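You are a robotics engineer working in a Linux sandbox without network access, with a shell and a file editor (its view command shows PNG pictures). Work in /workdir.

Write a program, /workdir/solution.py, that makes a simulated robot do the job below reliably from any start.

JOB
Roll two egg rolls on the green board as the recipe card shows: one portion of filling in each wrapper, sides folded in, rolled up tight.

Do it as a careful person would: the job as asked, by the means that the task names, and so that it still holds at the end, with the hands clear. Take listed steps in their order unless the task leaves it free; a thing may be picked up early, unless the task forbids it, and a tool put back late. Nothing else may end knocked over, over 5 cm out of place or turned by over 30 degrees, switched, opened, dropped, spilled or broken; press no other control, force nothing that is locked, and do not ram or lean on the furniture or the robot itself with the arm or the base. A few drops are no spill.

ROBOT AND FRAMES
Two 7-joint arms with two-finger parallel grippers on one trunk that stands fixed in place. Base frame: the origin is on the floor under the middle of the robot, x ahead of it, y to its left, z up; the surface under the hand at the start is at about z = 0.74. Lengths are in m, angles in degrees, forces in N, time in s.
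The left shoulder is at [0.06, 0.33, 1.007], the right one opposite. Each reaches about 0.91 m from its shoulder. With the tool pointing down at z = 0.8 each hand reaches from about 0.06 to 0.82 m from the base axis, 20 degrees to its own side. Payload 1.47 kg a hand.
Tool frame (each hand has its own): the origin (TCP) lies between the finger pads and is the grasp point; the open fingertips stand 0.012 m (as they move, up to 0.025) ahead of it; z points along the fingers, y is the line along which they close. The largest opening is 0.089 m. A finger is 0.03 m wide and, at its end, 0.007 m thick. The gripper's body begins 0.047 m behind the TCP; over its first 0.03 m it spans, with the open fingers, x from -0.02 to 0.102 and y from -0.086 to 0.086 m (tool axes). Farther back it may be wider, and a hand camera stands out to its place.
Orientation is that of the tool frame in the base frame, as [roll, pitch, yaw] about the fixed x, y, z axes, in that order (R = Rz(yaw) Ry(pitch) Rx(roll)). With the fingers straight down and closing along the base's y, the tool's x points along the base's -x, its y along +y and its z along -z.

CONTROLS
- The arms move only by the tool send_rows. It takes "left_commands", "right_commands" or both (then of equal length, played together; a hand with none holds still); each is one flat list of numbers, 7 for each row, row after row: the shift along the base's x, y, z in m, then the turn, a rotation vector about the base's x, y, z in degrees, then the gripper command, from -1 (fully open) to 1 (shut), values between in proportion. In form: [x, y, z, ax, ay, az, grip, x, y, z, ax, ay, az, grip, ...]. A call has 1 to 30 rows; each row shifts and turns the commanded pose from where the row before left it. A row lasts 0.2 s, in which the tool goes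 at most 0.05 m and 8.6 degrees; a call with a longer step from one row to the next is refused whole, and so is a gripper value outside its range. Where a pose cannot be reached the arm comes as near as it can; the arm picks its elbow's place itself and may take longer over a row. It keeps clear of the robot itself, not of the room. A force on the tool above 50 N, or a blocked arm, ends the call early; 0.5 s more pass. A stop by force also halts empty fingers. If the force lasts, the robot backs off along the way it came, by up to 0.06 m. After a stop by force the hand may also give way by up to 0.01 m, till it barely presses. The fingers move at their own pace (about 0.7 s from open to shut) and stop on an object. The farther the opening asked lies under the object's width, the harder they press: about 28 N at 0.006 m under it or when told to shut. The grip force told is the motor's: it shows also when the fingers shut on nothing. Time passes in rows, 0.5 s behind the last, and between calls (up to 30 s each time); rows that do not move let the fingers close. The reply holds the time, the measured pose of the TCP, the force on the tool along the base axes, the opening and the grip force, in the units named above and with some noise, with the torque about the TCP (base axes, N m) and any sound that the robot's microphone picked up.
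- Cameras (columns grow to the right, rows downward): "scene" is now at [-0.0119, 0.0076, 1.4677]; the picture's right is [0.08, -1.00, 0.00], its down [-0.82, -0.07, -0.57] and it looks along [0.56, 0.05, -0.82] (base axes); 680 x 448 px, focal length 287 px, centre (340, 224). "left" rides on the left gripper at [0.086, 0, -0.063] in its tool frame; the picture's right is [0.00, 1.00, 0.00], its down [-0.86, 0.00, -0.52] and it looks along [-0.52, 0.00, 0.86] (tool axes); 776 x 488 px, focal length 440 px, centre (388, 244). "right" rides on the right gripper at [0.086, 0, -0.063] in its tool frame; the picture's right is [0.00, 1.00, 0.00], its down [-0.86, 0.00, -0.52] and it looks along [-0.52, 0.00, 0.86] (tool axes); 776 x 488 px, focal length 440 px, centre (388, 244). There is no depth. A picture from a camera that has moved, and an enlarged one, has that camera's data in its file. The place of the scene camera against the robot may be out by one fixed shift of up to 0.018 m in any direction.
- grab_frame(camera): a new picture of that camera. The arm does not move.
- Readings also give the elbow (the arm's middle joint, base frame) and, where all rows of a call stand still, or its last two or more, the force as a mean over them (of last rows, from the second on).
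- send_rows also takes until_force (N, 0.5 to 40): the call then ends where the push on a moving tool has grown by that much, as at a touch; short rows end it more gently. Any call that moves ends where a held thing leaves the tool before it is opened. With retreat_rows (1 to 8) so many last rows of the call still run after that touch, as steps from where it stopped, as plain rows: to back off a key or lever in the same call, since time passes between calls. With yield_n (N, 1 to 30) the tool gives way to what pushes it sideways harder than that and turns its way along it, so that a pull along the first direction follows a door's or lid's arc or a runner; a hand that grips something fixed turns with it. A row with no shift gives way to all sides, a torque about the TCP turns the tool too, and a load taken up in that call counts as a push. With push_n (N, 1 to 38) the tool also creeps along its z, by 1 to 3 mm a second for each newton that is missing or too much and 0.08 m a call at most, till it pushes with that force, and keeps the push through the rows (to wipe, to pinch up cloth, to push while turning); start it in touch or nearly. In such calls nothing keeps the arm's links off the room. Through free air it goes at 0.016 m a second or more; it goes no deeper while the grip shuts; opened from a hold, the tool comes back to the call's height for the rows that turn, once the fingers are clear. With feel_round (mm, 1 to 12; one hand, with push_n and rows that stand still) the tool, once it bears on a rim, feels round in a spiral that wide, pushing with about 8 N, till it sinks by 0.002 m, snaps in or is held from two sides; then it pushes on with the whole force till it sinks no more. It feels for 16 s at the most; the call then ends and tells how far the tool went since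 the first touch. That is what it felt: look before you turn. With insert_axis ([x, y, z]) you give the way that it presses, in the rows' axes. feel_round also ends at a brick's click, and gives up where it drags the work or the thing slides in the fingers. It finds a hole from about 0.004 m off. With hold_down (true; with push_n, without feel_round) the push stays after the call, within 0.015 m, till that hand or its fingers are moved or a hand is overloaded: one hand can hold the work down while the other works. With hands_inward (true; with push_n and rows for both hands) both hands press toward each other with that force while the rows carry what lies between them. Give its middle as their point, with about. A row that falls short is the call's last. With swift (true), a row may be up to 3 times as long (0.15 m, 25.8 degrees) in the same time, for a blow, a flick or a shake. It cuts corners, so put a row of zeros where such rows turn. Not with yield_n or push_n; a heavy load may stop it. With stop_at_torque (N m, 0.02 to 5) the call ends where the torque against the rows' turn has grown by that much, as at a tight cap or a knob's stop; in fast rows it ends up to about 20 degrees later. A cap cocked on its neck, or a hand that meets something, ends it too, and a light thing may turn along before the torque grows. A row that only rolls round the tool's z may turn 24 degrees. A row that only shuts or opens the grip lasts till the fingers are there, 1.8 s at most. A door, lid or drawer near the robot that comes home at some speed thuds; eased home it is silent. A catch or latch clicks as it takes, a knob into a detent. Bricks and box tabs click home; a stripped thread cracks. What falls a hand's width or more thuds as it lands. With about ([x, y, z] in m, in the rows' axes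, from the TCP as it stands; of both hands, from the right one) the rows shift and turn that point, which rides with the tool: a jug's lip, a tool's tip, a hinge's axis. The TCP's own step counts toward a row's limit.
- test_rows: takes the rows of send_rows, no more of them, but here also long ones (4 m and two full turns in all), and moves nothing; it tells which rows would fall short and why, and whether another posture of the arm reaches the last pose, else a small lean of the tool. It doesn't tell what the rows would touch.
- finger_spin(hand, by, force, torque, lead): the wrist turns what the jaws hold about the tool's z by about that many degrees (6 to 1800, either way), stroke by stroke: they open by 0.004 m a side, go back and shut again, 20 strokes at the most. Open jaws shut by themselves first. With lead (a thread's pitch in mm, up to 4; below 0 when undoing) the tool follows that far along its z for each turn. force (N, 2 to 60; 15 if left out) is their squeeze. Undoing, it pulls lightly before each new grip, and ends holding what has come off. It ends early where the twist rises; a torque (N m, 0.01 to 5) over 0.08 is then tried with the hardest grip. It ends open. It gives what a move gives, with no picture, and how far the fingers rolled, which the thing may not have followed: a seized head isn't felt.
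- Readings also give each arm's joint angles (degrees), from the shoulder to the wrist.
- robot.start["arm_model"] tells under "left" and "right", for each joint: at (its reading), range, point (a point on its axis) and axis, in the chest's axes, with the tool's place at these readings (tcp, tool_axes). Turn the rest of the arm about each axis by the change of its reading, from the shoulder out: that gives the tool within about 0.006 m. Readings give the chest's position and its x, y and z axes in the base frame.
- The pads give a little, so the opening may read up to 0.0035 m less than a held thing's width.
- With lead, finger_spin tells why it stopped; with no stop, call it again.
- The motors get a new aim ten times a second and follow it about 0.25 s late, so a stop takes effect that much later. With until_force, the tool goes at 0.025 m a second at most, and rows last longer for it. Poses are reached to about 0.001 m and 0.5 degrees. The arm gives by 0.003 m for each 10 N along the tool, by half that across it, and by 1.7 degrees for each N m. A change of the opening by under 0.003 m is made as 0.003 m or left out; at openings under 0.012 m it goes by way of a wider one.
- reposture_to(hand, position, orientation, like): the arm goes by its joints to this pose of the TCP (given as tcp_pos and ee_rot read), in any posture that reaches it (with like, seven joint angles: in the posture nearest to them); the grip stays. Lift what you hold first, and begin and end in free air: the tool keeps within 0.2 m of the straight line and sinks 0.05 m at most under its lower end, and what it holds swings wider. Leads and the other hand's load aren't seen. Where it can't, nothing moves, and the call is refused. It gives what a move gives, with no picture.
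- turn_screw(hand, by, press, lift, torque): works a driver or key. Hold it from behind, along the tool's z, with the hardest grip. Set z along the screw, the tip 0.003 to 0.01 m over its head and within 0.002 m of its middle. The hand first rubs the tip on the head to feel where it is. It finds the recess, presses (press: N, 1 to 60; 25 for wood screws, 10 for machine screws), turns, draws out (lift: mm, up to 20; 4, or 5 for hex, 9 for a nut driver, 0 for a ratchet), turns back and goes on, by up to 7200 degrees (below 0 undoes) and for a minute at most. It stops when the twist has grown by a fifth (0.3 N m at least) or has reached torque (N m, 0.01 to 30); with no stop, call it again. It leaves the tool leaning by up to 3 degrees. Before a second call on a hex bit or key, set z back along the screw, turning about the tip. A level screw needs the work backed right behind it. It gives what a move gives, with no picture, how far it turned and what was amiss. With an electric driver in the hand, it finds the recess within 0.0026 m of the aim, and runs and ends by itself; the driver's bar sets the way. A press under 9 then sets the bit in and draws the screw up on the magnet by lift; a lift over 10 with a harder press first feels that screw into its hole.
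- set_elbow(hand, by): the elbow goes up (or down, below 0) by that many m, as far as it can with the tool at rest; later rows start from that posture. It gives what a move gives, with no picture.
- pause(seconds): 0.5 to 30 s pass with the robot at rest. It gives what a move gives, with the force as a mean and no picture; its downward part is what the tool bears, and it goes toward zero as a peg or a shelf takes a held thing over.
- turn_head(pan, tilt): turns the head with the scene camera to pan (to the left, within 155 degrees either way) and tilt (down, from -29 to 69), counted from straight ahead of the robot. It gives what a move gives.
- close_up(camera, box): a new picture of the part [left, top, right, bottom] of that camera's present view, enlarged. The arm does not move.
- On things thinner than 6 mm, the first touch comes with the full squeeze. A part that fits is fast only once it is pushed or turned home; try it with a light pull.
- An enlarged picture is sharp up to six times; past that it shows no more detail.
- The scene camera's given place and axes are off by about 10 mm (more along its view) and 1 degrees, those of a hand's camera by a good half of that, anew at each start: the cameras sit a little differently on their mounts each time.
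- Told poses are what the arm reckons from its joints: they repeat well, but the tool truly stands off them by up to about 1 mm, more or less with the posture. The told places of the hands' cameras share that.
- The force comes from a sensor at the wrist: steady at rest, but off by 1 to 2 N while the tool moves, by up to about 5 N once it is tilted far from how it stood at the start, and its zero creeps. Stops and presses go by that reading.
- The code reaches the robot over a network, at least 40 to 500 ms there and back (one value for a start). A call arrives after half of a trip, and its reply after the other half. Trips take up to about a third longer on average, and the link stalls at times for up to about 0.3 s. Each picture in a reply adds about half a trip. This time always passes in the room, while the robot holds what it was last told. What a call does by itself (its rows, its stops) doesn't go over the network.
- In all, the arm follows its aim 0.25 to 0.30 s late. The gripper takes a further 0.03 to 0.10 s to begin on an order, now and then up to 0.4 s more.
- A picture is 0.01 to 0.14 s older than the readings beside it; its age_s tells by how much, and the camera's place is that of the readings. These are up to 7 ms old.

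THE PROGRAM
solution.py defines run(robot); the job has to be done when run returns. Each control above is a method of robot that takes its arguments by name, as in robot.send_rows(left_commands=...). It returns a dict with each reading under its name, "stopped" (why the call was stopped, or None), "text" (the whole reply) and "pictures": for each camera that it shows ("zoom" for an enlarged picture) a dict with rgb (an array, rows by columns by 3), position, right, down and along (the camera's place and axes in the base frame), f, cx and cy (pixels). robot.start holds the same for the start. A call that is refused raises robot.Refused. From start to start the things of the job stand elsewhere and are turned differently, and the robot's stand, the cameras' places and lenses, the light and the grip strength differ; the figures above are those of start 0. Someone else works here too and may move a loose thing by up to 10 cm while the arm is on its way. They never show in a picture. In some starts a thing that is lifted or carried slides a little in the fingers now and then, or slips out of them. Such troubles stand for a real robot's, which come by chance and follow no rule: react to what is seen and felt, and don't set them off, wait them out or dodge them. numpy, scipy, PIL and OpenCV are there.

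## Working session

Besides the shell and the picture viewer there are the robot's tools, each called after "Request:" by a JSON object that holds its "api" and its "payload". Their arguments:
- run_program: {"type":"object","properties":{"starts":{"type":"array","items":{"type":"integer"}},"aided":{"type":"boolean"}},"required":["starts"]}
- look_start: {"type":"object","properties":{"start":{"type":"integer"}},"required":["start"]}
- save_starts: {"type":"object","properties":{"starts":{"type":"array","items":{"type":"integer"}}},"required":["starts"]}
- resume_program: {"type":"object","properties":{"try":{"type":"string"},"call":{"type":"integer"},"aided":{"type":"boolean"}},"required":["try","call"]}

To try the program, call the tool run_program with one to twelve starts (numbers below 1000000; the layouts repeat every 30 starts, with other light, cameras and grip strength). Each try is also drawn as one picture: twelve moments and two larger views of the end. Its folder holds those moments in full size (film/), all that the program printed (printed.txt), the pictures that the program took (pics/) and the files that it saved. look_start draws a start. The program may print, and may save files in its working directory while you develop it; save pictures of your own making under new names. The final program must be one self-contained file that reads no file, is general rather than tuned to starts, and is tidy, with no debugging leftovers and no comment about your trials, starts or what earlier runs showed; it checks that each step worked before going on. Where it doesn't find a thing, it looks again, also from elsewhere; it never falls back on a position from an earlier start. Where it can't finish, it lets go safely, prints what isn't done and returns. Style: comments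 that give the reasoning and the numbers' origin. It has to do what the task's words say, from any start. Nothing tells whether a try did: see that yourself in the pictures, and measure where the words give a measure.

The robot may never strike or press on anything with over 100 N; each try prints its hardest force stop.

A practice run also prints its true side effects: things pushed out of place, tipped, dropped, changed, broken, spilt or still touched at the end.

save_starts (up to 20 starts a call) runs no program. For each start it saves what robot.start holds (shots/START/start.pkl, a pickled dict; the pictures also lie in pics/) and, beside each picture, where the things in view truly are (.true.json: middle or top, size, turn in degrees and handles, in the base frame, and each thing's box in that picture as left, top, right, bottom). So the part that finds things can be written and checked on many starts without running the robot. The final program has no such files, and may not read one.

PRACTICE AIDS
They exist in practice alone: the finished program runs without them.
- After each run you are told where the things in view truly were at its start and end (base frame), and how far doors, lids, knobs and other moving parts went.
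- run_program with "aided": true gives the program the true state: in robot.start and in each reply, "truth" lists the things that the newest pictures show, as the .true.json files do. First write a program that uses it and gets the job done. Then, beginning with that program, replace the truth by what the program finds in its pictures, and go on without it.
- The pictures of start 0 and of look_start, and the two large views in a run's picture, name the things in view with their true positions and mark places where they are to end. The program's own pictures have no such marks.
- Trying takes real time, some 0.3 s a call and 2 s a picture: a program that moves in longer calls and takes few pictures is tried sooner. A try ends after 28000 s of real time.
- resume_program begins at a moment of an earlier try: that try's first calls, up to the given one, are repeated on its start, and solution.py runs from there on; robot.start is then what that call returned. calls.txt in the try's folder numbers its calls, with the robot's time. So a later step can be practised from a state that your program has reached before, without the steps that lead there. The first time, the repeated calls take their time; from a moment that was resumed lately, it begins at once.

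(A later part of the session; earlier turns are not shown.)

View /tmp/m.png

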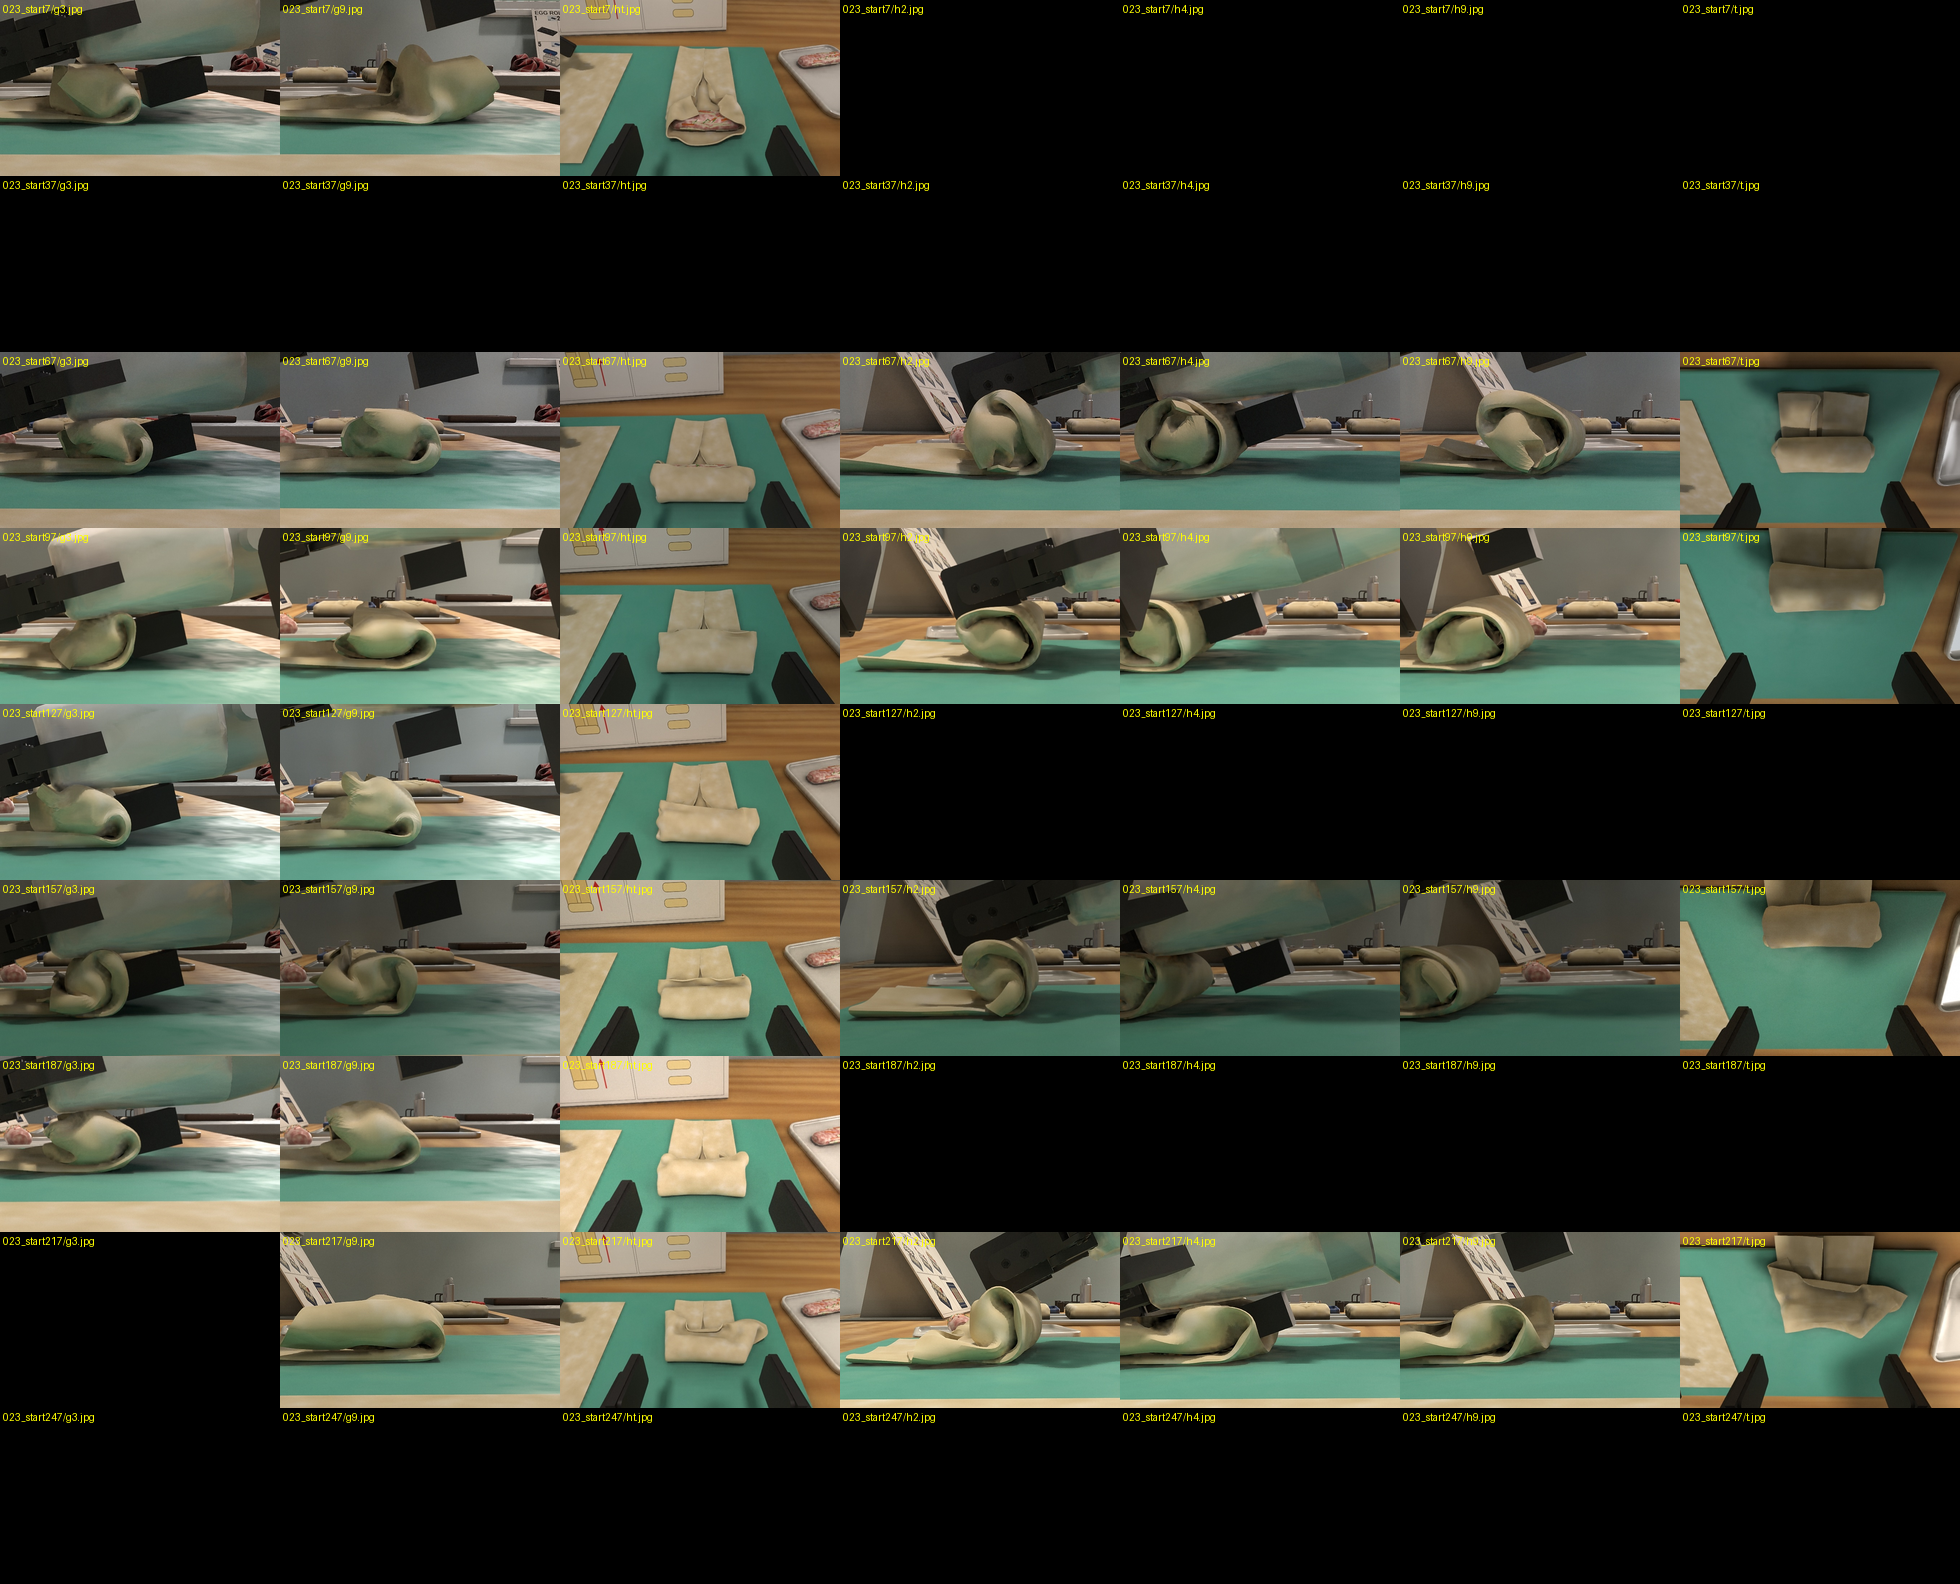

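```bash
cd /workdir/dev; ls; cat lib.py; cat mk.sh trk.sh
```

```text
e1.py
e10.py
e11.py
e12.py
e13.py
e14.py
e15.py
e16.py
e17.py
e2.py
e3.py
e4.py
e5.py
e6.py
e7.py
e8.py
e9.py
lib.py
mk.sh
mont.py
steps.py
trk.sh
import numpy as np, time, cv2
from scipy.spatial.transform import Rotation as Rot

WMAX=0.0889
LOG=open('log.txt','a')
def log(*a,**k): print(*a,file=LOG,flush=True)
def grip_for(w): return float(np.clip(1-2*w/WMAX,-1,1))
def tip_ahead(w):
    y=0.035465-(WMAX-w)/2
    return 0.012+np.sqrt(0.055**2-y*y)-0.042039
DOWN=np.diag([-1.,1.,-1.])
def Rz(a): return Rot.from_euler('z',a,degrees=True).as_matrix()
def Rv(ax,a): return Rot.from_rotvec(np.array(ax,float)/np.linalg.norm(ax)*np.radians(a)).as_matrix()
Z=np.array([0,0,1.])
class Bot:
    def __init__(s,robot):
        s.r=robot; s.last=robot.start; s.w={}; s.n=0
        for h in('left','right'): s.w[h]=s.last[h+'_width']
        s.truth=robot.start.get('truth')
    def take(s,r):
        if 'left_tcp_pos' in r: s.last=r
        return r
    def pos(s,h): return np.array(s.last[h+'_tcp_pos'])
    def R(s,h): return Rot.from_euler('xyz',s.last[h+'_ee_rot'],degrees=True).as_matrix()
    def force(s,h): return np.array(s.last[h+'_contact_force'])
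    def rows(s,h,way,step=0.04,turn=8.0):
        p,R,w=s.pos(h),s.R(h),s.w[h]; out=[]
        for q in way:
            p2=p if q.get('p') is None else np.array(q['p'],float); R2=R if q.get('R') is None else q['R']; w2=q.get('w',w)
            rv=Rot.from_matrix(R2@R.T).as_rotvec(degrees=True)
            n=max(1,q.get('n',1),int(np.ceil(np.linalg.norm(p2-p)/q.get('step',step))),int(np.ceil(np.linalg.norm(rv)/turn)))
            for i in range(n):
                ww=w+(w2-w)*(i+1)/n if q.get('ramp') else w2
                out.append(list((p2-p)/n)+list(rv/n)+[grip_for(ww)])
            p,R,w=p2,R2,w2
        s.w[h]=w
        return out
    def go(s,left=None,right=None,step=0.04,tag='',**kw):
        rows={}
        for h,way in(('left',left),('right',right)):
            if way is not None: rows[h]=s.rows(h,way if isinstance(way,list) else [way],step)
        n=max(len(v) for v in rows.values())
        for h,v in rows.items(): v+= [[0]*6+[v[-1][6]]]*(n-len(v))
        poses={}
        for h,v in rows.items():
            p,R=s.pos(h),s.R(h); poses[h]=[]
            for row in v:
                p=p+row[:3]; R=Rot.from_rotvec(row[3:6],degrees=True).as_matrix()@R; poses[h].append((p,R))
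        i=0; again=0
        while i<n:
            t=time.time()
            r=s.take(s.r.send_rows(**{h+'_commands':[float(x) for row in v[i:i+30] for x in row] for h,v in rows.items()},**kw)); s.n+=1
            for h in rows: log(f"{s.n} [{tag}] t={r['time']} real={time.time()-t:.0f} {h[0]} p={r[h+'_tcp_pos']} rot={r[h+'_ee_rot']} F={r[h+'_contact_force']} w={r[h+'_width']} g={r[h+'_grasp_force']} T={r[h+'_torque']} {(r['stopped'] or '')[:70]}",r.get('sound',''))
            if r['stopped'] and 'left the tool' in r['stopped'] and again<4:
                again+=1
                k=i+int(r['stopped'].split('row ')[1].split()[0])-1
                for h in rows:
                    pre=s.rows(h,[{'p':poses[h][k][0],'R':poses[h][k][1],'w':s.w[h]}],0.05)
                    d=np.sum([x[:6] for x in pre],0); sc=min(1,0.049/max(1e-9,np.linalg.norm(d[:3])),8.5/max(1e-9,np.linalg.norm(d[3:])))
                    rows[h][k]=list(d*sc)+[rows[h][k][6]]
                i=k; continue
            if r['stopped']: break
            i+=30
        return r
    def mv(s,h,way,**kw): return s.go(**{h:way},**kw)
    def snap(s,cam,box=None):
        r=s.r.grab_frame(camera=cam) if box is None else s.r.close_up(camera=cam,box=[int(b) for b in box])
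        s.take(r); s.n+=1
        if 'truth' in r: s.truth=r['truth']
        return r['pictures'][cam if box is None else 'zoom']
    def things(s,name): return [t for t in s.truth if name in t['name']]
    def tell(s):
        for t in s.truth:
            if ('wrapper' in t['name'] and t['lies_open']<1) or ('pork' in t['name'] and t['centre'][2]>0.76): log('   ',t['name'][:8],t['centre'],t.get('own_corners',''),t.get('top_z',''),t.get('lies_open',''),t.get('yaw',''),t.get('tilt',''))
def proj(pic,P):
    d=np.asarray(P,float)-np.array(pic['position'])
    z=d@np.array(pic['along'])
    return np.stack([pic['cx']+pic['f']*(d@np.array(pic['right']))/z,pic['cy']+pic['f']*(d@np.array(pic['down']))/z],-1)
def save(pic,name): cv2.imwrite(name+'.jpg',np.ascontiguousarray(np.array(pic['rgb'],np.uint8)[...,::-1]))
def zoom(b,P,name,half=55):
    c=proj(b.r.start['pictures']['scene'] if 'scene' in b.r.start.get('pictures',{}) else b.scene,P)
    pic=b.snap('scene',[c[0]-half*1.5,c[1]-half,c[0]+half*1.5,c[1]+half]); save(pic,name); return pic
def look_R(eye,target,up=Z):
    """tool pose such that the hand camera is at eye and looks at target, picture upright"""
    a=np.array(target,float)-eye; a/=np.linalg.norm(a)
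    right=np.cross(a,up); right/=np.linalg.norm(right); down=np.cross(a,right)
    C=np.array([[0,1,0],[-0.856,0,-0.517],[-0.517,0,0.856]]).T
    R=np.stack([right,down,a],1)@np.linalg.inv(C)
    R=Rot.from_matrix(R).as_matrix()
    return eye-R@np.array([0.086,0,-0.063]),R
def frame(t):
    c=np.array(t['own_corners']); ctr=c.mean(0)
    u=c[2]-c[1]+c[3]-c[0]; u[2]=0; u/=np.linalg.norm(u); v=np.cross(Z,u)
    return ctr,u,v,np.degrees(np.arctan2(u[1],u[0]))

STARTS={0: [0.4931, 0.205, 0.9958], 1: [0.4453, 0.1265, 0.9787], 2: [0.4435, 0.2418, 0.9878], 3: [0.4993, 0.1914, 0.9932], 4: [0.4452, 0.1258, 1.0454], 5: [0.3911, 0.2472, 1.0635], 6: [0.4123, 0.2101, 1.0615], 7: [0.4286, 0.1758, 1.0337], 8: [0.4529, 0.0947, 1.011], 9: [0.4306, 0.1698, 1.0184], 10: [0.4312, 0.1683, 1.0611], 11: [0.3721, 0.1226, 1.0732], 12: [0.4628, -0.0011, 1.0711], 13: [0.4467, 0.1214, 1.0185], 14: [0.4884, 0.3201, 0.9774]}
def which(robot):
    p=np.array(robot.start['left_tcp_pos'])
    return min(STARTS,key=lambda k:np.linalg.norm(p-STARTS[k]))
def place_filling(b,f,tp,yaw,h='right'):
    fp=np.array(f['centre']); R=Rz(f['yaw'])@DOWN
    b.mv(h,[{'p':[fp[0],fp[1],0.84],'R':R,'w':0.045},{'p':[fp[0],fp[1],fp[2]+0.016],'step':0.02}],tag='down')
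    b.mv(h,[{'w':0.034,'n':1},{'w':0.0263,'n':2}],tag='close')
    R=Rz(yaw-90)@DOWN
    b.mv(h,[{'p':[fp[0],fp[1],0.82],'step':0.02},{'p':[tp[0],tp[1],0.82],'R':R},{'p':[tp[0],tp[1],0.781],'step':0.015}],tag='carry')
    b.mv(h,[{'w':0.045,'n':2},{'p':[tp[0],tp[1],0.85]}],tag='open')

def tcp(t,R,w=0.01): return t-R[:,2]*tip_ahead(w)
def tipof(b,h): return b.pos(h)+b.R(h)[:,2]*tip_ahead(b.last[h+'_width'])
def observer(b,ctr,u,v,yaw):
    R=Rv(u,-42)@Rz(yaw-90)@DOWN
    b.mv('left',[{'p':ctr+v*0.25+Z*0.2},{'R':R,'w':WMAX},{'p':ctr+v*0.21+Z*0.06}],tag='obs')
def side_view(b,P,name,half=0.075):
    if not hasattr(b,'lp'): b.lp=b.snap('left')
    pic=b.lp; c=proj(pic,P); d=(P-np.array(pic['position']))@np.array(pic['along']); r=half*pic['f']/d
    z=b.snap('left',[max(0,c[0]-r),max(0,c[1]-r*0.6),min(776,c[0]+r),min(488,c[1]+r*0.6)])
    z=dict(z); z['rgb']=np.array(z['rgb'])[::-1,::-1]; save(z,name)

WR={0: [[[0.392, 0.15, 0.753], [0.372, -0.064, 0.753], [0.586, -0.084, 0.753], [0.606, 0.13, 0.753]], [[0.416, 0.399, 0.753], [0.396, 0.185, 0.753], [0.61, 0.165, 0.753], [0.63, 0.379, 0.753]]], 1: [[[0.492, 0.165, 0.753], [0.476, -0.05, 0.753], [0.691, -0.065, 0.753], [0.706, 0.149, 0.753]], [[0.51, 0.414, 0.753], [0.494, 0.2, 0.753], [0.709, 0.184, 0.753], [0.724, 0.399, 0.753]]], 2: [[[0.461, 0.197, 0.753], [0.465, -0.018, 0.753], [0.68, -0.014, 0.753], [0.676, 0.201, 0.753]], [[0.456, 0.447, 0.753], [0.46, 0.232, 0.753], [0.675, 0.236, 0.753], [0.671, 0.451, 0.753]]], 3: [[[0.497, 0.173, 0.753], [0.475, -0.041, 0.753], [0.689, -0.063, 0.753], [0.711, 0.151, 0.753]], [[0.522, 0.422, 0.753], [0.5, 0.208, 0.753], [0.714, 0.186, 0.753], [0.736, 0.4, 0.753]]], 4: [[[0.474, 0.074, 0.753], [0.459, -0.141, 0.753], [0.674, -0.155, 0.753], [0.688, 0.059, 0.753]], [[0.49, 0.323, 0.753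], [0.476, 0.109, 0.753], [0.69, 0.094, 0.753], [0.705, 0.309, 0.753]]], 5: [[[0.455, 0.21, 0.753], [0.448, -0.005, 0.753], [0.663, -0.011, 0.753], [0.67, 0.203, 0.753]], [[0.462, 0.46, 0.753], [0.456, 0.245, 0.753], [0.671, 0.238, 0.753], [0.677, 0.453, 0.753]]], 6: [[[0.405, 0.146, 0.753], [0.403, -0.069, 0.753], [0.618, -0.071, 0.753], [0.62, 0.144, 0.753]], [[0.407, 0.396, 0.753], [0.405, 0.181, 0.753], [0.62, 0.179, 0.753], [0.622, 0.394, 0.753]]], 7: [[[0.373, 0.098, 0.753], [0.371, -0.117, 0.753], [0.586, -0.12, 0.753], [0.588, 0.095, 0.753]], [[0.375, 0.348, 0.753], [0.373, 0.133, 0.753], [0.588, 0.13, 0.753], [0.59, 0.345, 0.753]]], 8: [[[0.393, 0.079, 0.753], [0.418, -0.135, 0.753], [0.632, -0.11, 0.753], [0.607, 0.104, 0.753]], [[0.365, 0.327, 0.753], [0.389, 0.114, 0.753], [0.603, 0.139, 0.753], [0.578, 0.352, 0.753]]], 9: [[[0.389, 0.22, 0.753], [0.358, 0.007, 0.753], [0.57, -0.024, 0.753], [0.602, 0.189, 0.753]], [[0.425, 0.467, 0.753], [0.394, 0.255, 0.753], [0.607, 0.223, 0.753], [0.638, 0.436, 0.753]]], 10: [[[0.28, 0.138, 0.753], [0.263, -0.076, 0.753], [0.477, -0.093, 0.753], [0.494, 0.122, 0.753]], [[0.299, 0.388, 0.753], [0.283, 0.173, 0.753], [0.497, 0.156, 0.753], [0.514, 0.371, 0.753]]], 11: [[[0.424, 0.055, 0.753], [0.447, -0.159, 0.753], [0.661, -0.137, 0.753], [0.638, 0.077, 0.753]], [[0.398, 0.303, 0.753], [0.421, 0.089, 0.753], [0.634, 0.112, 0.753], [0.612, 0.326, 0.753]]], 12: [[[0.314, 0.011, 0.753], [0.312, -0.204, 0.753], [0.527, -0.206, 0.753], [0.529, 0.009, 0.753]], [[0.317, 0.261, 0.753], [0.315, 0.046, 0.753], [0.53, 0.044, 0.753], [0.532, 0.259, 0.753]]], 13: [[[0.296, 0.139, 0.753], [0.332, -0.072, 0.753], [0.544, -0.036, 0.753], [0.507, 0.176, 0.753]], [[0.253, 0.386, 0.753], [0.29, 0.174, 0.753], [0.501, 0.211, 0.753], [0.465, 0.422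, 0.753]]], 14: [[[0.324, 0.19, 0.753], [0.338, -0.024, 0.753], [0.552, -0.011, 0.753], [0.539, 0.204, 0.753]], [[0.308, 0.44, 0.753], [0.322, 0.225, 0.753], [0.536, 0.239, 0.753], [0.523, 0.453, 0.753]]]}
def which2(b):
    b.snap('scene')
    c=np.array(b.things('green')[0]['centre'][:2])
    return min(WR,key=lambda k:np.linalg.norm(np.array(WR[k]).reshape(-1,3).mean(0)[:2]-c))
def observer(b,ctr,u,v,yaw,du=0.0):
    R=Rv(u,-45)@Rz(yaw-90)@DOWN
    p=ctr+v*0.22+u*du
    b.mv('left',[{'p':p+Z*0.22,'w':WMAX}],tag='obs')
    b.take(b.r.reposture_to(hand='left',position=[float(x) for x in p+Z*0.2],orientation=[float(x) for x in Rot.from_matrix(R).as_euler('xyz',degrees=True)])); b.n+=1
    b.mv('left',[{'p':p+Z*0.055,'R':R}],tag='obs')

VAR={0: [298.5, -0.0133, 0.0115, 1.4668], 1: [295.0, -0.0133, 0.014, 1.4672], 2: [269.7, -0.0124, 0.0113, 1.4677], 3: [282.4, -0.0116, 0.0022, 1.4679], 4: [301.3, -0.0112, 0.0026, 1.4682], 5: [353.4, -0.0128, 0.0074, 1.4669], 6: [265.4, -0.0143, -0.0056, 1.4654], 7: [256.7, -0.0122, 0.0093, 1.4677], 8: [327.4, -0.012, 0.0071, 1.4676]}
def variant(robot):
    p=robot.start['pictures']['scene']; q=np.array([p['f']]+list(p['position']))
    return min(VAR,key=lambda k:np.abs((q-VAR[k])*[1,1000,1000,1000]).sum())
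def filling(b,near):
    fs=[f for f in b.things('pork') if np.linalg.norm(np.array(f['centre'])-near)<0.15]
    return fs[0] if fs else None
#!/bin/bash
cd /workdir/dev; cat lib.py "$@" > ../solution.py
#!/bin/bash
# usage: trk.sh run starts...
r=$1; shift
for s in "$@"; do echo -n "== $s: "; grep -E 'pork|sweep|clamp|roll\]|\[up|\[open' /workdir/runs/${r}_start$s/log.txt | awk '/sweep/{match($0,/w=[0-9.]+/); printf "%s ",substr($0,RSTART,RLENGTH)} /clamp/{match($0,/g=[0-9.]+/); printf "%s ",substr($0,RSTART,RLENGTH)} /\[up|\[open/{if(f)printf "| "} /pork/{f=1;printf "%s%s ",$3,$NF}' | sed 's/\[0\.//g'; echo; done
```

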